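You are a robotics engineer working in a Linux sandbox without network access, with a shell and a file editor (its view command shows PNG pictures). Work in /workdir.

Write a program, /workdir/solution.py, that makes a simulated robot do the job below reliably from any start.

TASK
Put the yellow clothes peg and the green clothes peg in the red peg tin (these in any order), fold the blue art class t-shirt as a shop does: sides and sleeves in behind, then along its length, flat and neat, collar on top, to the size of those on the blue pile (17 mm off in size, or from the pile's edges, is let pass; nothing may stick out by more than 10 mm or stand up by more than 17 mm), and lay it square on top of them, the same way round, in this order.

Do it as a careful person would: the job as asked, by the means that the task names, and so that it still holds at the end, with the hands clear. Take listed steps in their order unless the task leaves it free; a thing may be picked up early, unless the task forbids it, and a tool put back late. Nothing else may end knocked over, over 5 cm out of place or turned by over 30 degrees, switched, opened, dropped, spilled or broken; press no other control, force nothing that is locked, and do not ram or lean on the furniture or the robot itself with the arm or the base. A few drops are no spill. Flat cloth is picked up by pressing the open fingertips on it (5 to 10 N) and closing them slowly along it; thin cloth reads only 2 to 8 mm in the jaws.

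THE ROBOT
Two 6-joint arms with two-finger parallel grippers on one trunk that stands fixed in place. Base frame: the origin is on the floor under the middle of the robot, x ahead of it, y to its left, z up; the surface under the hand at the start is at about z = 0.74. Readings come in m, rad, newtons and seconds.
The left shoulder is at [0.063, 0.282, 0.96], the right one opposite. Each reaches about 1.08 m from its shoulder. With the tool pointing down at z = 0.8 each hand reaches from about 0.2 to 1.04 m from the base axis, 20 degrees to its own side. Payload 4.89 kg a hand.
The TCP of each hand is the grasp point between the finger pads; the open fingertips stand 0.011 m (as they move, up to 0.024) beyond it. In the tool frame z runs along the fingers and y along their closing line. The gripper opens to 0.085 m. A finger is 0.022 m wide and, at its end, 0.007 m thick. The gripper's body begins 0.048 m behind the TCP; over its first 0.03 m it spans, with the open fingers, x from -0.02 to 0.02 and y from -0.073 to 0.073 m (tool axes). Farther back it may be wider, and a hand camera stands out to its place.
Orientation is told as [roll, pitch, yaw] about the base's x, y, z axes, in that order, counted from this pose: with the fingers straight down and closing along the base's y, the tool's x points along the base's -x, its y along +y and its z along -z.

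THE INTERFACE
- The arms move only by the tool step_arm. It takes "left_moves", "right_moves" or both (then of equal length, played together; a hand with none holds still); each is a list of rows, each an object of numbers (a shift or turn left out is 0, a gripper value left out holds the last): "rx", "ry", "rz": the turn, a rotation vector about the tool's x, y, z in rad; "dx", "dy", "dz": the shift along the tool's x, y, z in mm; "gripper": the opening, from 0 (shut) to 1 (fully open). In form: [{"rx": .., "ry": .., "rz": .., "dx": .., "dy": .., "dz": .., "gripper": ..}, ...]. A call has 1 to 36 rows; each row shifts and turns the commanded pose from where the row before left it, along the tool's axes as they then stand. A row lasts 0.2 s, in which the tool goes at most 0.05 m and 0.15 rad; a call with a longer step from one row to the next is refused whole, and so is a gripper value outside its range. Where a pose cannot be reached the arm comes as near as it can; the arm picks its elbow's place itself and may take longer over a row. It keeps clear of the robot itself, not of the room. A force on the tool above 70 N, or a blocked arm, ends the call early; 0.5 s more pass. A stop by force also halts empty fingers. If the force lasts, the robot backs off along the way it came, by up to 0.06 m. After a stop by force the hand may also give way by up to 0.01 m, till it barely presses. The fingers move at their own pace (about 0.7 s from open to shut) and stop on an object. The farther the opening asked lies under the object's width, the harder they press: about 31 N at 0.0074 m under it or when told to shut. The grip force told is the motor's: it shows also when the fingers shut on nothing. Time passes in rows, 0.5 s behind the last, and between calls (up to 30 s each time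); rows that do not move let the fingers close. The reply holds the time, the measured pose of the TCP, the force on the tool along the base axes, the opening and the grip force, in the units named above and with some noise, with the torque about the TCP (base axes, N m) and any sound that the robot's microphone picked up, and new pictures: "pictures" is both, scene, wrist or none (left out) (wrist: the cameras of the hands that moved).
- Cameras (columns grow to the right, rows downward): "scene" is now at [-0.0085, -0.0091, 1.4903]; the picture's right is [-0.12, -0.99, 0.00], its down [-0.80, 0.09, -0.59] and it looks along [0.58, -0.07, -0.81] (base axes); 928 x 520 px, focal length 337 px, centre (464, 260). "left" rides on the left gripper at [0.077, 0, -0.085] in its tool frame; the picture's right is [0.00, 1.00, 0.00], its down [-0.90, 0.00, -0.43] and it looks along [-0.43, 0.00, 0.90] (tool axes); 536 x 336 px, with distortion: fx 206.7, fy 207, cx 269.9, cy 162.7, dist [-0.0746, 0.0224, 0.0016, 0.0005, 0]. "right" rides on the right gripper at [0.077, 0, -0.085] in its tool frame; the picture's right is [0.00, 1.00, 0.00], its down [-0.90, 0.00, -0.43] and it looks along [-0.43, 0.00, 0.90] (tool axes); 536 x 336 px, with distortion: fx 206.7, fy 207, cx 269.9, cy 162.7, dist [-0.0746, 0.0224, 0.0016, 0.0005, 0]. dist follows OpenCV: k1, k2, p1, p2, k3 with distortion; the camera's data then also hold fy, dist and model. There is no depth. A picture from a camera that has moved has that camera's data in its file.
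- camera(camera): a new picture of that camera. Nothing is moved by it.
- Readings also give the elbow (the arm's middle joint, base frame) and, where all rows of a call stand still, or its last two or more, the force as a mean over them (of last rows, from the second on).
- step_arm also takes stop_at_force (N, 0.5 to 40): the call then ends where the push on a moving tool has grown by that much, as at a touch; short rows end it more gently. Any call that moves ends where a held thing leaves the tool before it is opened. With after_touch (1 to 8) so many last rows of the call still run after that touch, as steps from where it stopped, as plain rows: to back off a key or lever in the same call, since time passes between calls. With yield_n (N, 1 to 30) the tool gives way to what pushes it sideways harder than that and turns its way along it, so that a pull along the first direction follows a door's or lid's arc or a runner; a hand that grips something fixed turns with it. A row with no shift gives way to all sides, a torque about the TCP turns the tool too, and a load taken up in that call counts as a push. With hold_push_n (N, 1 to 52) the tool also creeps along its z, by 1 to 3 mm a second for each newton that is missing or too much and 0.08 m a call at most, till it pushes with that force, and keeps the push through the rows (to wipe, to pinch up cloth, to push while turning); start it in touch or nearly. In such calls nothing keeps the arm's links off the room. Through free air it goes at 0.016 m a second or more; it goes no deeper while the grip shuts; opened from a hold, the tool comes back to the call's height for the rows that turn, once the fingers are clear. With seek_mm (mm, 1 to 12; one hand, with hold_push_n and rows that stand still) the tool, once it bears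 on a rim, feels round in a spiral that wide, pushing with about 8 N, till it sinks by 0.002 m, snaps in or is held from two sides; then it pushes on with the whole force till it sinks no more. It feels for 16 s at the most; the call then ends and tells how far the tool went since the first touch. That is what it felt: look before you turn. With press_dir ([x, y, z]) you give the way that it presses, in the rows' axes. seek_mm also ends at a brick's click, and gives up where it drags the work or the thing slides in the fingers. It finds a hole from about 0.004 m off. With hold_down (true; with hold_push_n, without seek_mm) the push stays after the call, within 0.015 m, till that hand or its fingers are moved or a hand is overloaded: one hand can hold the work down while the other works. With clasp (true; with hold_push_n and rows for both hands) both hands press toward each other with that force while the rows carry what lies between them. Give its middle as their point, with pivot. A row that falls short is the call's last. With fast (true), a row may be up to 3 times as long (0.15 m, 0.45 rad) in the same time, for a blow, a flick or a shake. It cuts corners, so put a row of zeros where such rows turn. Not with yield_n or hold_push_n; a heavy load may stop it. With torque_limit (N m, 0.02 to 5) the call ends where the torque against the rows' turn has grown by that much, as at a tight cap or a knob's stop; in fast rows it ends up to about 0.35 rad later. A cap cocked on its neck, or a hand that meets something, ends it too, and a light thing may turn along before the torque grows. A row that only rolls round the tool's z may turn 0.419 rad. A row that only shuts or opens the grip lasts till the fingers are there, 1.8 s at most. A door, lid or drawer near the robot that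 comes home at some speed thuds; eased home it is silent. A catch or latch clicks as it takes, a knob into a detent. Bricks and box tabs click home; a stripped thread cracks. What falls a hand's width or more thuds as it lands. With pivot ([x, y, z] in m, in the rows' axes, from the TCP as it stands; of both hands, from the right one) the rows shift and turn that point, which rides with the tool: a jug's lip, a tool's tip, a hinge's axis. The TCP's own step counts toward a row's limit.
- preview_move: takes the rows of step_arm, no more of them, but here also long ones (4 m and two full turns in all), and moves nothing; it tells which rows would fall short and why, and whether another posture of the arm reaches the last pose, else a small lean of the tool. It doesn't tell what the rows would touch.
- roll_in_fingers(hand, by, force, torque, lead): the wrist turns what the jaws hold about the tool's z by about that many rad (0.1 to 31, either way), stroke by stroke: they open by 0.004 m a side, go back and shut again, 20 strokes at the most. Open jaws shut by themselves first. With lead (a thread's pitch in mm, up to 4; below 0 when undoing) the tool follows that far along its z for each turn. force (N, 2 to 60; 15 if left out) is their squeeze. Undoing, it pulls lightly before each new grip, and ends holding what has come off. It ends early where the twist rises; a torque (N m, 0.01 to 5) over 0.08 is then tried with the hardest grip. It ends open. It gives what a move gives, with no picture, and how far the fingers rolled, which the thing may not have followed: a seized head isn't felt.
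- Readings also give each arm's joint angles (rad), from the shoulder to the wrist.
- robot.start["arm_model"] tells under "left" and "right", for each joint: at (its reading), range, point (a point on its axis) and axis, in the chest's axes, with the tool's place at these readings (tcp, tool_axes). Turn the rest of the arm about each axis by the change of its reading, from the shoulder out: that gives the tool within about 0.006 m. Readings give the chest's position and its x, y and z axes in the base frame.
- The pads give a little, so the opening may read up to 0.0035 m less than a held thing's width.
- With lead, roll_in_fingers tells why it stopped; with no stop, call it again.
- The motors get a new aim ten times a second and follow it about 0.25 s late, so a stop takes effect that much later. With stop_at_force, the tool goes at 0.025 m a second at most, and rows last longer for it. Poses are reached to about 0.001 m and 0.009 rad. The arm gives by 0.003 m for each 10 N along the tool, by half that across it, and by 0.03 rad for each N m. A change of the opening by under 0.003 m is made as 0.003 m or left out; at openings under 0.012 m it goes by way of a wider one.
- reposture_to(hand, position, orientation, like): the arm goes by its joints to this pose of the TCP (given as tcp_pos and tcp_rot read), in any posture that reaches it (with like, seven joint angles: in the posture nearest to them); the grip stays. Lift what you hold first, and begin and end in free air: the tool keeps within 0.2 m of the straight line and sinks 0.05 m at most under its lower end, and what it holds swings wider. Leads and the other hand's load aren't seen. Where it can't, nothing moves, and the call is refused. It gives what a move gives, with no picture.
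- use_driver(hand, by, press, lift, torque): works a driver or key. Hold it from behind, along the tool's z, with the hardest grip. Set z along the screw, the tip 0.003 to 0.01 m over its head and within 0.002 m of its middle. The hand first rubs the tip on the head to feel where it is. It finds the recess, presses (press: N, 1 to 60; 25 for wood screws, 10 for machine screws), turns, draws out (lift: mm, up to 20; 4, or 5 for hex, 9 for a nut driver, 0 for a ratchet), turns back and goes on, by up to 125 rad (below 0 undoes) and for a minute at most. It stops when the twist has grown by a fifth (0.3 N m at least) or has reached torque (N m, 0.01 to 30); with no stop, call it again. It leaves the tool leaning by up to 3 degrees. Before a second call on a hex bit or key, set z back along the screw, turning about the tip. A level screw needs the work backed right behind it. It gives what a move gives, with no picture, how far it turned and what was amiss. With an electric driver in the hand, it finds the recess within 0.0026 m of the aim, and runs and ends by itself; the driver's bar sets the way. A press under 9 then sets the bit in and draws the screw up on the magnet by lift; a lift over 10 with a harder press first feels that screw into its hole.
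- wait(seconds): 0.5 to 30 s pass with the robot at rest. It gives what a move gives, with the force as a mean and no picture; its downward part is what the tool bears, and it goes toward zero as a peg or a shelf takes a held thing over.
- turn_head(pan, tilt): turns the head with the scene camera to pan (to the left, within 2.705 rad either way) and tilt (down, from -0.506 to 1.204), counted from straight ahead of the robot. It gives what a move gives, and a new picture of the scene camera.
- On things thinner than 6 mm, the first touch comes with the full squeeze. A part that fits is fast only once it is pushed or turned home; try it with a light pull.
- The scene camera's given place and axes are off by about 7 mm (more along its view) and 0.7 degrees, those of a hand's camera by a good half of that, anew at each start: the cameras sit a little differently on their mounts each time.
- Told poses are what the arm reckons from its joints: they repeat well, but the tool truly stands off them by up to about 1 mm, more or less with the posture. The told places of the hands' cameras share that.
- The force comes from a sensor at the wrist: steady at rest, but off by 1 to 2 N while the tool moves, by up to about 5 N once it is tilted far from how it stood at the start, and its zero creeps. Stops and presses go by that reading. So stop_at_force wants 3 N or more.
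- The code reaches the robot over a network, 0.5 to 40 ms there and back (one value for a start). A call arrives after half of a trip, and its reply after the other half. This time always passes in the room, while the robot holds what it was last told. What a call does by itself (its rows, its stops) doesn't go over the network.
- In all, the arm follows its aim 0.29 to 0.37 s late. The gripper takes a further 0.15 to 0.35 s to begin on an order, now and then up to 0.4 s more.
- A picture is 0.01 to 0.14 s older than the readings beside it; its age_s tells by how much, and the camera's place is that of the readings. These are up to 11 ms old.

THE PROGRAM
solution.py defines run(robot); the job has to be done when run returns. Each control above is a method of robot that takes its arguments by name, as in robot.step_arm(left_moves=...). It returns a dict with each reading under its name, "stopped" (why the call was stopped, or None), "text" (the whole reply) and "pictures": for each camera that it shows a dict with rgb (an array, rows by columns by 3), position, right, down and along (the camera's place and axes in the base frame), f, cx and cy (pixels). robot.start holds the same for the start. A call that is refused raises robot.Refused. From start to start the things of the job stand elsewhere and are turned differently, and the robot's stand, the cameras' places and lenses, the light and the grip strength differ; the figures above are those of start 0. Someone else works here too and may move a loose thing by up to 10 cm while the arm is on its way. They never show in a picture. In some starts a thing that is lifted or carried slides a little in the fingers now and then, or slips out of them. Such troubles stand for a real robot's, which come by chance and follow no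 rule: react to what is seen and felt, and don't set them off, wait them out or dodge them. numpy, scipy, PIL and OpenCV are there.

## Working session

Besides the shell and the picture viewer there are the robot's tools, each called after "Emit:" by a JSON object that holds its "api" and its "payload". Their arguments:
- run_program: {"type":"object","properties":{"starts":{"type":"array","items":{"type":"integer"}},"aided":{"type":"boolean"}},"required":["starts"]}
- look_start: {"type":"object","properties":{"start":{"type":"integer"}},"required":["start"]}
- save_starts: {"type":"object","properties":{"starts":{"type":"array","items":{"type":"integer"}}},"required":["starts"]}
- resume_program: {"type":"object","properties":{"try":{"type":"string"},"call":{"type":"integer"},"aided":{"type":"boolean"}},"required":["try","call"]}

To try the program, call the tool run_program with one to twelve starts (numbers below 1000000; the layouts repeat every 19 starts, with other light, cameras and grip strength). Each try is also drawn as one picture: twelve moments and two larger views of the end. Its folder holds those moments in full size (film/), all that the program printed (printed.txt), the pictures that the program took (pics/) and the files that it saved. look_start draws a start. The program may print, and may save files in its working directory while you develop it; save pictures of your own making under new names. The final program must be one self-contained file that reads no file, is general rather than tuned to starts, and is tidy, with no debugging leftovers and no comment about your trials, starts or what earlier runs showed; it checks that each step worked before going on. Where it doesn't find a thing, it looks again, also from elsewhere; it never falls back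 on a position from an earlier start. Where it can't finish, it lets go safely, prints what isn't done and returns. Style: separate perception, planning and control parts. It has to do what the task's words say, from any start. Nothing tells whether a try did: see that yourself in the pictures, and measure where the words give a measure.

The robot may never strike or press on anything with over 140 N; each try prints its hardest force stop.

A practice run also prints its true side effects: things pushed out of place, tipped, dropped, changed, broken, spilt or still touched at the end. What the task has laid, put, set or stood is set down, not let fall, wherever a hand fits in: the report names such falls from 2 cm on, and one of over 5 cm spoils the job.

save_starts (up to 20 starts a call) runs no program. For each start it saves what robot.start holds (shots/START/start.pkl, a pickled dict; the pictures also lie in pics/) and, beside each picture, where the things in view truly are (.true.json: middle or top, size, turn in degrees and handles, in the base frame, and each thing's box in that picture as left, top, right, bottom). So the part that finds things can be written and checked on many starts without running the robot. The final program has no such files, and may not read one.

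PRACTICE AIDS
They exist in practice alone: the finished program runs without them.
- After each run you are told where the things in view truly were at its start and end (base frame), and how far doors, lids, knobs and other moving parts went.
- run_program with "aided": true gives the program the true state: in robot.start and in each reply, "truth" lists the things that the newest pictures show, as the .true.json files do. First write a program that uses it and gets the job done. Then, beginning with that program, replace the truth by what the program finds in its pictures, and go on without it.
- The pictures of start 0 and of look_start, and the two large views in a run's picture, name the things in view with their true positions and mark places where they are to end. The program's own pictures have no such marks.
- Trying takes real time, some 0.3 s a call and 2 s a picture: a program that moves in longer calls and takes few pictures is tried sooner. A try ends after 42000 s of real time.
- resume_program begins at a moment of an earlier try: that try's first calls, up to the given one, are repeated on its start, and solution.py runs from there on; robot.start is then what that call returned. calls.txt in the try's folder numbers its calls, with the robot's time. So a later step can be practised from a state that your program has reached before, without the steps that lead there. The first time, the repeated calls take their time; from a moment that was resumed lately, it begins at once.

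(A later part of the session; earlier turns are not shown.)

```bash
cd /workdir && ls && wc -l src/* && cat src/1_geometry.py src/3_planning.py
```

```text
__pycache__
dev
pics
runs
shots
solution.py
src
start0
view
   83 src/1_geometry.py
  311 src/2_perception.py
  321 src/3_planning.py
  119 src/4_control.py
  263 src/5_job.py
 1097 total
"""Put the two clothes pegs in their tin, fold the t-shirt and lay it on the pile.

The shirt is folded in two moves of both hands.  Pinched along its left fold line, it is
lifted and laid down in a Z, which tucks both sides in behind.  The strip that this leaves
is pinched across its middle, so that it hangs doubled, and is laid collar up on the pile.

Lengths are in metres and angles in radians, in the robot's base frame.
"""
import itertools
from collections import namedtuple

import cv2
import numpy as np
from scipy.optimize import least_squares
from scipy.spatial.transform import Rotation

# ======================================================================================
# Geometry
# ======================================================================================

SIDES = ("left", "right")
TABLE = 0.74
UP = np.array([0.0, 0.0, 1.0])
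FINGERS_DOWN = np.diag([-1.0, 1.0, -1.0])
deg = np.radians

Pose = namedtuple("Pose", "tcp axes grip", defaults=(None,))


class Trouble(Exception):
    """A step of the job cannot be done."""


def rotation(vector):
    return Rotation.from_rotvec(vector).as_matrix()


def direction(heading):
    return np.array([np.cos(heading), np.sin(heading), 0.0])


def heading_of(vector):
    return np.arctan2(vector[1], vector[0])


class Place:
    """A level rectangle: its middle, the heading of its length, and its size."""

    def __init__(self, middle, heading=0.0, length=0.0, width=0.0):
        self.middle = np.array(middle, float)
        self.heading, self.length, self.width = heading, length, width
        self.ahead, self.left = direction(heading), direction(heading + np.pi / 2)

    def at(self, ahead=0.0, left=0.0, up=0.0):
        ahead, left, up = (np.asarray(x, float)[..., None] for x in (ahead, left, up))
        return self.middle + ahead * self.ahead + left * self.left + up * UP

    def local(self, points):
        offset = np.asarray(points) - self.middle
        return offset @ self.ahead, offset @ self.left

    def shifted(self, ahead=0.0, left=0.0, up=0.0):
        return Place(self.at(ahead, left, up), self.heading, self.length, self.width)

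    def toward(self, other, share):
        return Place(self.middle + share * (other.middle - self.middle),
                     self.heading + share * (other.heading - self.heading))

    def rim(self, count=2):
        """Points round the rectangle, so many to a side."""
        run, end = np.linspace(-0.5, 0.5, count), np.full(count, 0.5)
        return self.at(np.r_[run, run, end, -end] * self.length, np.r_[end, -end, run, run] * self.width)

    def distance(self, points):
        """How far points lie outside the rectangle, seen from above (below 0: inside)."""
        ahead, left = self.local(points)
        ahead, left = abs(ahead) - self.length / 2, abs(left) - self.width / 2
        return np.where((ahead > 0) & (left > 0), np.hypot(ahead, left), np.maximum(ahead, left))

    def apart(self, other):
        return np.linalg.norm((self.middle - other.middle)[:2])


# ======================================================================================
# Planning: where the arms have room
# ======================================================================================

SIGN = {"left": 1, "right": -1}
ARM_BASE = {side: np.array([0.06, 0.42 * SIGN[side], 0.96]) for side in SIDES}
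UPPER_ARM, FOREARM, WRIST_OFFSET, WRIST_LINK, HAND_LENGTH = 0.425, 0.392, 0.134, 0.1, 0.242
FINGERTIP, FINGER_WIDTH, WIDE_OPEN = 0.024, 0.022, 0.085
HAND_CAMERA = np.array([0.077, 0.0, -0.085])
STAND_EDGE = np.array([0.17, 0.797])  # x and z of the front edge of the robot's stand
PARKED = {side: Pose(np.array([0.55, 0.55 * SIGN[side], 1.03]), FINGERS_DOWN) for side in SIDES}

Arm = namedtuple("Arm", "starts ends radii roll room")


def arm_model(side, pose):
    """An arm's links as capsules, the roll of its wrist, and the room that it has on its own."""
    base, tcp, (x, y, z) = ARM_BASE[side], pose.tcp, pose.axes.T
    wrist = tcp - HAND_LENGTH * z
    sidestep = np.arcsin(min(1.0, WRIST_OFFSET / np.linalg.norm((wrist - base)[:2])))
    swing = heading_of(wrist - base) + SIGN[side] * sidestep
    outward, across = direction(swing), direction(swing + np.pi / 2)
    inward = -SIGN[side] * across
    link = np.cross(z, across)
    bend = np.linalg.norm(link)
    link /= bend
    knuckle = wrist - WRIST_LINK * link
    forearm_end = knuckle - WRIST_OFFSET * inward
    out, up = (knuckle - base) @ outward, (knuckle - base) @ UP
    span = np.hypot(out, up)
    rise = np.arctan2(up, out) + np.arccos(np.clip((UPPER_ARM ** 2 + span ** 2 - FOREARM ** 2) / (2 * UPPER_ARM * span), -1, 1))
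    elbow = base + UPPER_ARM * (np.cos(rise) * outward + np.sin(rise) * UP)
    roll = np.arctan2(-y @ link, -x @ link)
    starts, ends, radii = map(np.array, zip(
        (base + 0.04 * inward, base + 0.158 * inward, 0.06),
        (base + 0.138 * inward, elbow + 0.138 * inward, 0.05),
        (elbow + 0.027 * inward, elbow + 0.147 * inward, 0.055),
        (elbow, forearm_end, 0.04),
        (forearm_end - 0.013 * inward, knuckle, 0.04),
        (knuckle - 0.01 * link, wrist + 0.01 * link, 0.04),
        (wrist - 0.02 * z, tcp - 0.09 * z, 0.042),
        (tcp - 0.065 * z - 0.045 * y, tcp - 0.065 * z + 0.045 * y, 0.022),
        (tcp - 0.05 * z, tcp + 0.012 * z, 0.014),
        (tcp - 0.09 * z + 0.03 * x, tcp - 0.09 * z + 0.08 * x, 0.02)))
    room = min(UPPER_ARM + FOREARM - span,
               0.12 * (deg(168) - abs(roll)),
               0.2 * (bend - 0.3),
               np.linalg.norm((forearm_end - base)[:2]) - 0.145 - 0.2 * max(0.0, 1.03 - forearm_end[2]),
               np.linalg.norm(np.maximum(knuckle[::2] - STAND_EDGE, 0)) - 0.075)
    return Arm(starts, ends, radii, roll, room)


def gap(first, second):
    """The least distance between two arms."""
    one, two = (first.ends - first.starts)[:, None], (second.ends - second.starts)[None]
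    offset = first.starts[:, None] - second.starts[None]
    a, b, c, e, f = ((p * q).sum(-1) for p, q in ((one, one), (one, two), (one, offset), (two, two), (two, offset)))
    s = np.clip((b * f - c * e) / np.maximum(a * e - b * b, 1e-12), 0, 1)
    t = np.clip((b * s + f) / e, 0, 1)
    s = np.clip((b * t - c) / a, 0, 1)
    distances = np.linalg.norm(offset + s[..., None] * one - t[..., None] * two, axis=-1)
    return (distances - first.radii[:, None] - second.radii[None]).min()


def slack(poses):
    """The room that the arms have to spare in these poses, a hand that is left out being parked."""
    left, right = (arm_model(side, poses.get(side, PARKED[side])) for side in SIDES)
    return min(left.room, right.room, gap(left, right) - 0.05)


def turn_between(side, start, goal):
    """The swing of the fingers and the spin about them from pose to pose, the way the wrist can go."""
    axis = np.cross(start.axes[:, 2], goal.axes[:, 2])
    sine = np.linalg.norm(axis)
    swing = axis / max(sine, 1e-9) * np.arctan2(sine, start.axes[:, 2] @ goal.axes[:, 2])
    spin = heading_of(((rotation(swing) @ start.axes).T @ goal.axes)[:, 0])
    unwinding = arm_model(side, start).roll - arm_model(side, goal).roll
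    return swing, spin + 2 * np.pi * np.round((unwinding - spin) / (2 * np.pi))


def interpolate(start, goals, step=0.047, turn=0.135):
    """A path in even steps from the hands' poses through some goals, each of them {side: Pose}."""
    path = []
    for goal in goals:
        moves = {side: (goal[side].tcp - start[side].tcp, *turn_between(side, start[side], goal[side])) for side in goal}
        count = int(max(max(np.linalg.norm(shift) / step, np.hypot(np.linalg.norm(swing), spin) / turn)
                        for shift, swing, spin in moves.values())) + 1
        path += [{side: Pose(start[side].tcp + share * shift,
                             rotation(share * swing) @ start[side].axes @ rotation(share * spin * UP), goal[side].grip)
                  for side, (shift, swing, spin) in moves.items()} for share in np.arange(1, count + 1) / count]
        start = goal
    return path


def route(start, goal):
    """The paths, to be run in turn, of the simplest way through free air that leaves the arms room."""
    left, right = ({side: goal[side]} for side in SIDES)
    ways = ([goal], [left, right], [right, left],
            [{"right": PARKED["right"]}, left, right], [{"left": PARKED["left"]}, right, left], [PARKED, goal])
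    enough = min(0.0, slack(start), slack(goal)) - 0.002
    tried = []
    for way in ways:
        now, paths, room = start, [], np.inf
        for leg in way:
            paths.append(interpolate(now, [leg]))
            room = min(room, *(slack({**now, **poses}) for poses in paths[-1]))
            now = {**now, **leg}
        if room > enough:
            return paths
        tried.append((room, paths))
    return max(tried, key=lambda attempt: attempt[0])[1]


def viewpoint(side, target, yaw, distance, aside=0.0):
    """The most upright pose from which a hand's camera sees a point clear of the fingers."""
    hinge = direction(heading_of(target - ARM_BASE[side]) - np.pi / 2)
    for tilt, turned in itertools.product(deg(np.arange(0, 61, 10)), (0, np.pi)):
        sight = rotation(tilt * hinge) @ rotation((yaw + turned) * UP) @ FINGERS_DOWN
        axes = sight @ rotation((0, deg(8), 0))
        camera = target - distance * sight[:, 2] + aside * direction(yaw + np.pi / 2)
        pose = Pose(camera - axes @ HAND_CAMERA, axes)
        if slack({side: pose}) > 0.015:
            return pose
    raise Trouble(f"the {side} hand has no view of {np.round(target, 2)}")


def fingers_at(tip, line, lean=0.0, roll=0.0, grip=None):
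    """The pose with the fingertips on a point and the jaws closing across a line of that heading.

    The fingers point along the line by `lean`, and to its right by `roll`."""
    rolled = rotation(-roll * direction(line))
    axes = rolled @ rotation(-lean * direction(line + np.pi / 2)) @ rotation(line * UP) @ FINGERS_DOWN
    middle = tip + FINGER_WIDTH / 2 * abs(np.sin(lean)) * rolled[:, 2]
    return Pose(middle - FINGERTIP * axes[:, 2], axes, grip)


def raised(poses, up, grip=None):
    return {side: Pose(pose.tcp + up * UP, pose.axes, grip) for side, pose in poses.items()}


# ======================================================================================
# Planning: the pegs
# ======================================================================================

PEG_OPENING = 0.05


class Stance(namedtuple("Stance", "side place lean roll")):
    """How a hand stands to hold a peg that lies on a place."""

    def pose(self, up=0.0, grip=None):
        tip = self.place.at(up=up + (0.003 if self.lean else 0.005))
        return {self.side: fingers_at(tip, self.place.heading, self.lean, self.roll, grip)}

    def moved_to(self, place):
        turn = (place.heading - self.place.heading + np.pi / 2) % np.pi - np.pi / 2
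        return self._replace(place=Place(place.middle, self.place.heading + turn))


def stance_at(side, place, leans=deg((0, 12, -12, 24, -24)), rolls=(0.0,)):
    """The most upright stance of a hand at a peg's place, or None if it is out of reach."""
    for roll, lean in itertools.product(rolls, leans):
        stances = [Stance(side, Place(place.middle, place.heading + turned), lean, roll) for turned in (0, np.pi)]
        for stance in sorted(stances, key=lambda stance: abs(arm_model(side, stance.pose()[side]).roll)):
            if min(slack(stance.pose(up)) for up in (0.0, 0.1)) > 0.015:
                return stance
    return None


def tin_stance(hold, tin, aside):
    """The right hand's stance for setting its peg lengthwise on the tin's floor, off the middle."""
    stance = stance_at("right", tin.shifted(left=aside, up=TIN_FLOOR - TIN_HEIGHT), [hold.lean], deg((0, 10, -10, 20, -20)))
    if stance is None:
        raise Trouble("the tin is out of reach")
    return stance


def relay_stance(hold, table, things, tin):
    """Where the left hand can set its peg down for the right: a free spot on the way to the tin."""
    spots = chart(table, 0.02).reshape(-1, 3)
    spots = spots[(np.min([thing.distance(spots) for thing in things], axis=0) > 0.06) & (table.distance(spots) < -0.02)]
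    way = np.linalg.norm(spots - hold.place.middle, axis=1) + 0.7 * np.linalg.norm(spots - tin.middle, axis=1)
    for leans, spot in itertools.product(deg([[0], [24]]), spots[np.argsort(way)]):
        place = Place(spot, heading_of(spot - ARM_BASE["right"]))
        stance = stance_at("right", place.shifted(0.015), leans) and stance_at("left", place, [hold.lean])
        if stance:
            return stance
    raise Trouble("there is no free spot that both hands reach")


def carrying_path(start, stance, things):
    """A path to above a stance that keeps the peg low, rising only over things in the way."""
    side = stance.side
    floor = stance.pose()[side].tcp[2] - stance.place.middle[2]
    goals = []
    for poses in interpolate(start, [stance.pose()], step=0.03):
        tcp, axes, _ = poses[side]
        tops = [thing.middle[2] + 0.018 - max(0.0, thing.distance(tcp) - 0.08) for thing in things]
        goals.append({side: Pose(np.r_[tcp[:2], floor + max(TABLE + 0.03, *tops)], axes)})
    first = raised({side: start[side]}, goals[0][side].tcp[2] - start[side].tcp[2])
    return interpolate(start, [first] + goals, turn=0.14)


# ======================================================================================
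# Planning: the folds
# ======================================================================================

class SideFold:
    """Pinch the open shirt along its left fold line, lift it, and lay it in a Z as a strip.

    The hanging right side touches down first and is covered by the middle.  The left side,
    hanging behind the middle, ends up under it too."""

    OPENING, BULGE = 0.034, 0.014

    def __init__(self, shirt, pile):
        width = pile.width - self.BULGE
        self.length, self.width = shirt.body.length, width
        self.line = shirt.body.shifted(left=width / 2 + 0.002, up=TABLE - shirt.body.middle[2])
        self.hanging = width / 2 + 0.002 + shirt.sleeves
        self.flap = self.hanging - width

    def hands(self, line, left=0.0, up=0.0, roll=0.0, grip=None):
        holds = {"left": (self.length / 2 - 0.053, deg(25)), "right": (0.02 - self.length / 2, 0.0)}
        return {side: fingers_at(line.at(ahead, left, up), line.heading, lean, deg(roll), grip)
                for side, (ahead, lean) in holds.items()}

    def pinch(self):
        return self.hands(self.line, up=0.002, grip=self.OPENING)

    def lift(self, strip):
        end = strip.shifted(left=self.flap + 0.025 - self.width / 2)
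        return [self.hands(self.line.toward(end, way), -0.05 * np.sin(np.pi * rise), (self.hanging + 0.004) * rise)
                for rise, way in ((0.12, 0.0), (0.3, 0.2), (0.5, 0.5), (0.7, 0.8), (0.85, 0.95), (1.0, 1.0))]

    def lay(self, strip):
        width, flap, right_edge = self.width, self.flap, strip.shifted(left=-self.width / 2)
        return [self.hands(right_edge, *stage) for stage in (
            (flap - 0.015, self.hanging - 0.029), (0.3 * flap, width + 0.36 * flap), (-0.02, width - 0.004),
            (0.16 * width, 0.914 * width, 9), (0.4 * width, 0.67 * width, 25), (0.54 * width, 0.4 * width, 45),
            (width - 0.066, 0.052, 52), (width - 0.036, 0.027, 54), (width - 0.014, 0.009, 54))]

    def leave(self, strip):
        return [self.hands(strip.shifted(left=self.width / 2), *stage, grip=0.016) for stage in (
            (-0.01, 0.014, 54), (-0.01, 0.014, 54), (0.019, 0.018, 54), (0.044, 0.09, 30), (0.014, 0.22, 0))]


class LengthFold:
    """Pinch the strip across its middle, let it hang doubled, and lay it on the pile.

    While it hangs, the hands lean further apart, which keeps the sleeves from swinging out."""

    OPENING, SPREAD, BEND, LEAN, MORE_LEAN, DRAG = 0.04, 0.036, 0.005, 28, 16, 0.0

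    def __init__(self, strip, pile):
        self.pile = pile.shifted(left=0.002)
        self.line = strip.shifted(strip.length / 2 - pile.length - self.BEND, up=TABLE - strip.middle[2])

    def hands(self, place, ahead=0.0, up=0.0, roll=0.0, hanging=0.0, grip=None):
        """Poses at a point counted from a place, rolled less where the arms lack room."""
        for less in np.arange(roll, -1, -2):
            poses = {side: fingers_at(place.at(ahead, sign * self.SPREAD, up), place.heading - sign * np.pi / 2,
                                      deg(self.LEAN + hanging * self.MORE_LEAN), -sign * deg(less), grip)
                     for side, sign in SIGN.items()}
            if slack(poses) > 0:
                break
        return poses

    def pinch(self):
        return self.hands(self.line, up=0.004, grip=self.OPENING)

    def lift(self):
        return [self.hands(self.line, *stage) for stage in (
            (0.02, 0.04, 5, 0.1), (0.08, 0.12, 25, 0.6), (0.13, 0.2, 40, 1), (0.13, 0.28, 40, 1))]

    def carry(self):
        start, end = self.line.shifted(0.13, up=0.28), self.pile.shifted(self.pile.length / 2 - 0.01 + self.DRAG, up=0.24)
        return [self.hands(start.toward(end, share), 0, 0, 40, 1) for share in np.linspace(0, 1, 9)[1:]]

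    def lay(self):
        return [self.hands(self.pile.shifted(-self.pile.length / 2), *stage) for stage in (
            (0.215 + self.DRAG, 0.195 - 0.1 * self.DRAG, 38, 1), (0.16 + 0.75 * self.DRAG, 0.16 - 0.2 * self.DRAG, 32, 1), (0.09 + 0.45 * self.DRAG, 0.1 - 0.2 * self.DRAG, 24, 1), (0.035 + 0.2 * self.DRAG, 0.045, 17, 0.4),
            (0.017, 0.02, 15), (0.017, 0.014, 15))]

    def leave(self):
        return [self.hands(self.pile.shifted(-self.pile.length / 2), *stage, grip=0.028) for stage in (
            (0.008, 0.016, 15), (0.008, 0.016, 15), (0.008, 0.016, 15), (-0.006, 0.055, 15), (-0.009, 0.12, 5))]


def place_strip(fold, table, pile, things):
    """Where on the table to lay the strip so that the arms have room for both folds."""
    middles = chart(table, 0.02).reshape(-1, 3)
    options = []
    for heading, middle in itertools.product(deg(np.arange(20, 71, 10)), middles):
        strip = Place(middle, heading, fold.length, fold.width)
        outline = strip.rim(12)
        if table.distance(outline).max() < 0.01 and min(thing.distance(outline).min() for thing in things) > 0.04:
            options.append((0.03 * strip.apart(fold.line) + 0.01 * abs(heading - deg(50)), strip))
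    best = (-0.01, None)
    for cost, strip in sorted(options, key=lambda option: option[0]):
        second = LengthFold(strip, pile)
        score = 0.03 - cost
        for poses in fold.leave(strip)[2:] + fold.lay(strip)[::2] + fold.lift(strip)[1::2] + [second.pinch()] + second.lift():
            score = min(score, slack(poses) - cost)
            if score <= best[0]:
                break
        else:
            best = (score, strip)
    if best[1] is None:
        raise Trouble("there is no room to fold the t-shirt")
    return best[1]


def patting_path(pile, height=0.012):
    """The right hand's poses for patting down the sides and the fold of a shirt on the pile."""
    side, end = pile.width / 2 - 0.034, pile.length / 2 - 0.042
    spots = [(0.05, side), (-0.01, side), (-end, side), (-end, 0.0), (-end, -side), (-0.01, -side), (0.05, -side)]
    return [{"right": fingers_at(pile.at(ahead, left, up), pile.heading + np.pi / 2, grip=0.03)}
            for ahead, left in spots for up in (0.05, height, height, 0.05)]
```

```bash
cd /workdir && cat src/4_control.py src/5_job.py
```

```text
# ======================================================================================
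# Control
# ======================================================================================

MOST_ROWS, CLOSING_STEPS = 36, 6
HOLDS_CLOTH, HOLDS_PEG = 0.0015, 0.007


def rows_along(pose, path):
    """The rows of step_arm that lead from a pose through a path."""
    rows = []
    for goal in path:
        shift = 1000 * pose.axes.T @ (goal.tcp - pose.tcp)
        turn = Rotation.from_matrix(pose.axes.T @ goal.axes).as_rotvec()
        rows.append(dict(zip(("dx", "dy", "dz", "rx", "ry", "rz"), np.r_[shift, turn].tolist())))
        if goal.grip is not None:
            rows[-1]["gripper"] = float(min(goal.grip / WIDE_OPEN, 1.0))
        pose = goal
    return rows


class Arms:
    """The robot's two arms with their cameras."""

    def __init__(self, robot):
        self.robot, self.state = robot, robot.start
        self.mounts = {side: np.zeros(6) for side in SIDES}
        self.shut = set()

    def poses(self, sides=SIDES):
        return {side: Pose(np.array(self.state[f"{side}_tcp_pos"], float),
                           Rotation.from_euler("xyz", self.state[f"{side}_tcp_rot"]).as_matrix() @ FINGERS_DOWN)
                for side in sides}

    def held(self, *sides):
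        """The thickness of the thinnest thing that these hands hold."""
        return min(self.state[f"{side}_grip_width"] for side in sides)

    def send(self, rows, **options):
        self.state = self.robot.step_arm(**{f"{side}_moves": rows[side] for side in rows}, **options)
        for side in rows:
            for row in rows[side]:
                if "gripper" in row:
                    (self.shut.discard if row["gripper"] else self.shut.add)(side)

    def play(self, path, **options):
        """Run a path.  Tells whether it went to its end; a touch or a loss may stop it early."""
        for first in range(0, len(path), MOST_ROWS):
            part = path[first:first + MOST_ROWS]
            self.send({side: rows_along(pose, [poses[side] for poses in part])
                       for side, pose in self.poses(part[0]).items()}, **options)
            if self.state["stopped"]:
                return False
            if any(np.linalg.norm(pose.tcp - part[-1][side].tcp) > 0.015 for side, pose in self.poses(part[0]).items()):
                raise Trouble("an arm does not get where it should")
        return True

    def follow(self, goals, step=0.047, **options):
        return self.play(interpolate(self.poses(), goals, step), **options)

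    def move(self, goals, step=0.047):
        """Go through some goals, where nothing should stop the hands."""
        if not self.follow(goals, step):
            raise Trouble(f"the arms were stopped: {self.state['stopped']}")

    def travel(self, goal):
        """Go through free air to these poses, parking the hand that has none."""
        low = {side: raised({side: pose}, TABLE + 0.14 - pose.tcp[2])[side]
               for side, pose in self.poses().items() if pose.tcp[2] < TABLE + 0.13}
        if low:
            self.move([low])
        for path in route(self.poses(), {**PARKED, **goal}):
            if not self.play(path):
                raise Trouble(f"the arms were stopped: {self.state['stopped']}")

    def lower(self, goal):
        """Go down slowly until the goal or a touch; tells how far above the goal that ended."""
        self.follow([goal], 0.003, stop_at_force=4)
        return max(pose.tcp[2] - goal[side].tcp[2] for side, pose in self.poses(goal).items())

    def set_grip(self, opening, *sides):
        self.send({side: [{"gripper": float(opening / WIDE_OPEN)}, {}] for side in sides})

    def pinch_cloth(self, opening):
        """Press both hands' open fingertips on the cloth and close them along it, step by step."""
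        closing = [{"gripper": float(width / WIDE_OPEN)} for width in (*np.linspace(opening, 0.0135, CLOSING_STEPS)[1:], 0.0)]
        self.send({side: [{}, {}, {}] for side in SIDES}, hold_push_n=7)
        self.send({side: closing for side in SIDES}, hold_push_n=7)

    def let_go(self):
        """Set down whatever is held, and take the hands away."""
        holding = [side for side in self.shut if self.held(side) > HOLDS_CLOTH]
        if holding:
            poses = self.poses(holding)
            self.lower(raised(poses, TABLE + FINGERTIP + 0.005 - min(pose.tcp[2] for pose in poses.values())))
            self.set_grip(0.035, *holding)
        self.travel({})

    def pause(self):
        self.state = self.robot.wait(seconds=0.5)

    def view(self, side):
        self.pause()
        return View(self.robot.camera(camera=side)["pictures"][side], self.mounts[side])

    def look(self, side, target, yaw, distance, aside=0.0):
        self.travel({side: viewpoint(side, target, yaw, distance, aside)})
        return self.view(side)

    def lookouts(self):
        """Views of the whole table, one after another: the head's first, then the hands'."""
        self.travel({})
        for pan in (0.0, 0.4, -0.4):
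            self.state = self.robot.turn_head(pan=pan, tilt=0.95)
            yield View(self.state["pictures"]["scene"])
        for ahead, left in itertools.product((0.55, 0.8), (0.0, 0.4, -0.4)):
            yield self.look("left" if left > 0 else "right", np.array([ahead, left, TABLE]), 0.0, 0.5)


# ======================================================================================
# The job
# ======================================================================================

PEGS = ("yellow", "green")


class Job:
    """The steps of the job, with what is known of the things on the table."""

    def __init__(self, robot):
        self.arms = Arms(robot)
        self.shirt = self.pile = self.tin = None
        self.footprints = []

    # ---- Finding things

    def search(self, finder, name):
        for view in self.arms.lookouts():
            place = finder(view)
            if place:
                return place
        raise Trouble(f"the {name} is nowhere to be seen")

    def locate(self, name, guess, finder, measurer):
        """Measure a thing where it is thought to be; failing that, search and look from farther off."""
        for farther in (0.0, 0.0, 0.05, 0.1):
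            found = measurer(guess or self.search(finder, name), farther)
            if found:
                return found
            guess = None
        raise Trouble(f"the {name} cannot be made out")

    def locate_shirt(self, guess):
        def measurer(body, farther):
            body = body.shifted(up=TABLE + CLOTH - body.middle[2])
            return measure_shirt([self.arms.look(side, body.at(0.16 * SIGN[side]), body.heading, 0.37 + farther)
                                  for side in SIDES], body)

        self.shirt = self.locate("open t-shirt", guess, lambda view: find_shirts(view)[0], measurer)
        self.footprints += self.shirt.places()

    def locate_pile(self, guess):
        def measurer(pile, farther):
            return measure_pile([self.arms.look("right", pile.middle, pile.heading + np.pi / 2, 0.36 + farther, aside)
                                 for aside in (0.06, -0.06)], pile)

        self.pile = self.locate("pile", guess, lambda view: find_shirts(view)[1], measurer)
        self.footprints.append(self.pile)

    def look_into_tin(self):
        """Find the tin anew; tells where in it each peg lies, or None."""
        def measurer(tin, farther):
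            view = self.arms.look("right", tin.middle, tin.heading + np.pi / 2, 0.24 + farther)
            tin = find_tin(view)
            return tin and (tin, {colour: peg_in_tin(view, colour, tin) for colour in PEGS})

        self.tin, pegs = self.locate("tin", self.tin, find_tin, measurer)
        self.footprints.append(self.tin)
        return pegs

    def survey(self):
        """Find the shirt and the pile, and calibrate the hands' cameras on the shirt's print."""
        body = self.search(lambda view: find_shirts(view)[0], "open t-shirt")
        pattern = Place(body.at(0.08, up=CLOTH), body.heading, 0.2, 0.24)
        for side in SIDES:
            outward = heading_of(pattern.middle - ARM_BASE[side])
            views = [self.arms.look(side, pattern.middle, outward + deg(yaw), distance, aside)
                     for yaw, distance, aside in ((-80, 0.34, 0.08), (0, 0.24, 0.0), (80, 0.34, 0.08))]
            self.arms.mounts[side] = calibrate([view.picture for view in views], pattern)
        self.locate_shirt(body)
        self.locate_pile(None)

    def table(self):
        """The part of the table that things have been seen to lie on."""
        known = bounds(np.vstack([place.rim() for place in self.footprints]), 0.0)
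        return known.shifted(up=TABLE - known.middle[2])

    def resting(self, peg):
        """A peg's place, at the height of whatever it lies on."""
        beneath = [thing.middle[2] for thing in (self.pile, *self.shirt.places()) if thing.distance(peg.middle) < 0]
        return peg.shifted(up=max([TABLE] + beneath) - peg.middle[2])

    # ---- The pegs

    def pick_peg(self, side, colour, peg):
        """Take a peg, checking its place on the way down.  Gives the stance, or None if it fails."""
        arms, stance = self.arms, stance_at(side, peg)
        if stance is None:
            return None
        arms.travel(stance.pose(0.11, PEG_OPENING))
        for look in range(6):
            seen = find_peg(arms.view(side), colour, stance.place.middle[2] + PEG_HEIGHT * 0.8)
            if seen is None:
                return None
            error, stance = seen.apart(stance.place), stance.moved_to(self.resting(seen))
            if slack(stance.pose(0.03)) < 0:
                return None
            arms.move([stance.pose(0.03 if error < 0.03 else 0.07)])
            if look and error < 0.004:
                break
        if arms.lower(stance.pose()) < 0.006:
            arms.set_grip(0.0, side)
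            if arms.held(side) > HOLDS_PEG:
                return stance
        arms.set_grip(PEG_OPENING, side)
        return None

    def carry_peg(self, stance):
        """Bring the held peg to above a stance; tells whether it is still in the hand."""
        arms = self.arms
        for _ in range(3):
            arrived = arms.play(carrying_path(arms.poses(), stance, [self.pile, self.tin]))
            arms.pause()
            if arms.held(stance.side) < HOLDS_PEG:
                arms.set_grip(PEG_OPENING, stance.side)
                return False
            if arrived:
                return True
        raise Trouble("the way of the peg is blocked")

    def release_peg(self, side):
        arms = self.arms
        arms.set_grip(max(arms.held(side) + 0.0065, 0.02), side)
        arms.move([raised(arms.poses([side]), 0.06)], 0.02)

    def relay_peg(self, colour, peg, others):
        """Have the left hand set a peg within reach of the right.  Gives its new place, or None."""
        hold = self.pick_peg("left", colour, peg)
        if hold is None:
            return None
        stance = relay_stance(hold, self.table(), [self.pile, self.tin, *self.shirt.places(), *others], self.tin)
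        if not self.carry_peg(stance):
            return None
        self.arms.lower(stance.pose())
        self.release_peg("left")
        return stance.place

    def set_peg_in_tin(self, colour, hold, in_tin):
        """Lower the held peg into the tin, where the fingers clear its walls, and set it to one side."""
        arms = self.arms
        for _ in range(4):
            others = [spot for other, spot in in_tin.items() if other != colour and spot is not None]
            aside = -np.sign(self.tin.local(others[0])[1]) if others else 1.0
            entry_height, final_height = (PEG_HEIGHT + 0.002, PEG_HEIGHT - 0.005) if others else (0.004, 0.0)
            entry = tin_stance(hold, self.tin, aside * 0.003)
            if not self.carry_peg(entry):
                return
            view = arms.view("right")
            if tin_is_there(view, self.tin):
                height = arms.poses()["right"].tcp[2] - entry.pose()["right"].tcp[2] + entry.place.middle[2]
                peg = find_peg(view, colour, height + PEG_HEIGHT)
                slid = self.tin.local(peg.middle)[0] if peg else 0.0
                entry = entry.moved_to(Place(entry.place.middle - slid * self.tin.ahead, self.tin.heading))
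                slot = entry.moved_to(Place(entry.place.middle + aside * 0.0065 * self.tin.left, self.tin.heading))
                if arms.lower(entry.pose(entry_height)) < 0.007:
                    arms.move([slot.pose(entry_height + 0.001)], 0.004)
                    arms.lower(slot.pose(final_height))
                    self.release_peg("right")
                    return
            in_tin = self.look_into_tin()
        raise Trouble("the peg does not go into the tin")

    def put_pegs_away(self):
        for _ in range(10):
            in_tin = self.look_into_tin()
            loose = {colour: self.resting(self.search(lambda view: find_peg(view, colour), f"{colour} peg"))
                     for colour in PEGS if in_tin[colour] is None}
            if not loose:
                return
            self.footprints += loose.values()
            colour = min(loose, key=lambda colour: np.linalg.norm(loose[colour].middle - ARM_BASE["right"]))
            peg = loose.pop(colour)
            if stance_at("right", peg.shifted(0.02)) is None or stance_at("right", peg.shifted(-0.02)) is None:
                peg = self.relay_peg(colour, peg, loose.values())
            hold = peg and self.pick_peg("right", colour, peg)
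            if hold:
                self.set_peg_in_tin(colour, hold, in_tin)
        raise Trouble("the pegs cannot be got into the tin")

    # ---- The t-shirt

    def pinch(self, fold, least):
        """Pinch up the cloth for a fold; if a hand gets too little, let go again and tell so."""
        arms, poses = self.arms, fold.pinch()
        arms.move([raised(poses, 0.02)])
        arms.move([poses], 0.008)
        arms.pinch_cloth(fold.OPENING)
        if arms.held(*SIDES) > least:
            return True
        arms.set_grip(fold.OPENING, *SIDES)
        return False

    def move_cloth(self, goals, step):
        self.arms.move(goals, step)
        if self.arms.held(*SIDES) < HOLDS_CLOTH:
            raise Trouble("the t-shirt slipped out of a hand")

    def fold_sides(self):
        """Fold the sides and sleeves in behind; gives the place where the strip should lie."""
        for _ in range(3):
            self.locate_shirt(self.shirt.body)
            fold = SideFold(self.shirt, self.pile)
            strip = place_strip(fold, self.table(), self.pile, [self.pile, self.tin])
            self.arms.travel(raised(fold.pinch(), 0.09, fold.OPENING))
            if shirt_is_there(self.arms.view("right"), self.shirt.body) and self.pinch(fold, HOLDS_CLOTH):
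                self.move_cloth(fold.lift(strip), 0.04)
                self.move_cloth(fold.lay(strip), 0.023)
                self.arms.move(fold.leave(strip), 0.035)
                return strip
        raise Trouble("the open t-shirt cannot be pinched up")

    def locate_strip(self, guess):
        guess = guess.shifted(up=TABLE + 2 * CLOTH - guess.middle[2])
        for side in ("right", "left"):
            strip = measure_cloth([self.arms.look(side, guess.middle, guess.heading + np.pi / 2, 0.38)], guess, 0.03)
            if strip:
                return strip
        raise Trouble("the sides of the t-shirt did not fold in straight")

    def fold_onto_pile(self, strip):
        """Fold the strip along its length while laying it on the pile."""
        for _ in range(3):
            self.locate_pile(self.pile)
            strip = self.locate_strip(strip)
            fold = LengthFold(strip, self.pile)
            self.arms.travel(raised(fold.pinch(), 0.11, fold.OPENING))
            if self.pinch(fold, 0.0028):
                self.move_cloth(fold.lift(), 0.035)
                self.move_cloth(fold.carry(), 0.04)
                self.move_cloth(fold.lay(), 0.022)
                self.arms.move(fold.leave(), 0.02)
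                return
        raise Trouble("the layers of the t-shirt cannot be pinched up together")

    def pat_flat(self):
        path = patting_path(self.pile)
        self.arms.travel(raised(path[0], 0.06, 0.03))
        self.arms.move(path)

    def fold_shirt(self):
        self.fold_onto_pile(self.fold_sides())
        self.pat_flat()


def run(robot):
    job = Job(robot)
    to_do = {"put the pegs in the tin": job.put_pegs_away, "fold the t-shirt and lay it on the pile": job.fold_shirt}
    try:
        job.survey()
        for name, step in list(to_do.items()):
            step()
            del to_do[name]
        job.arms.travel({})
        print("Done: the pegs are in the tin and the t-shirt lies folded on the pile.")
    except (Trouble, robot.Refused) as trouble:
        print(f"Stopped, as {trouble}.  Not done: {'; '.join(to_do) or 'take the hands away'}.")
        try:
            job.arms.let_go()
        except (Trouble, robot.Refused) as further:
            print(f"The hands could not be taken away, as {further}.")
```

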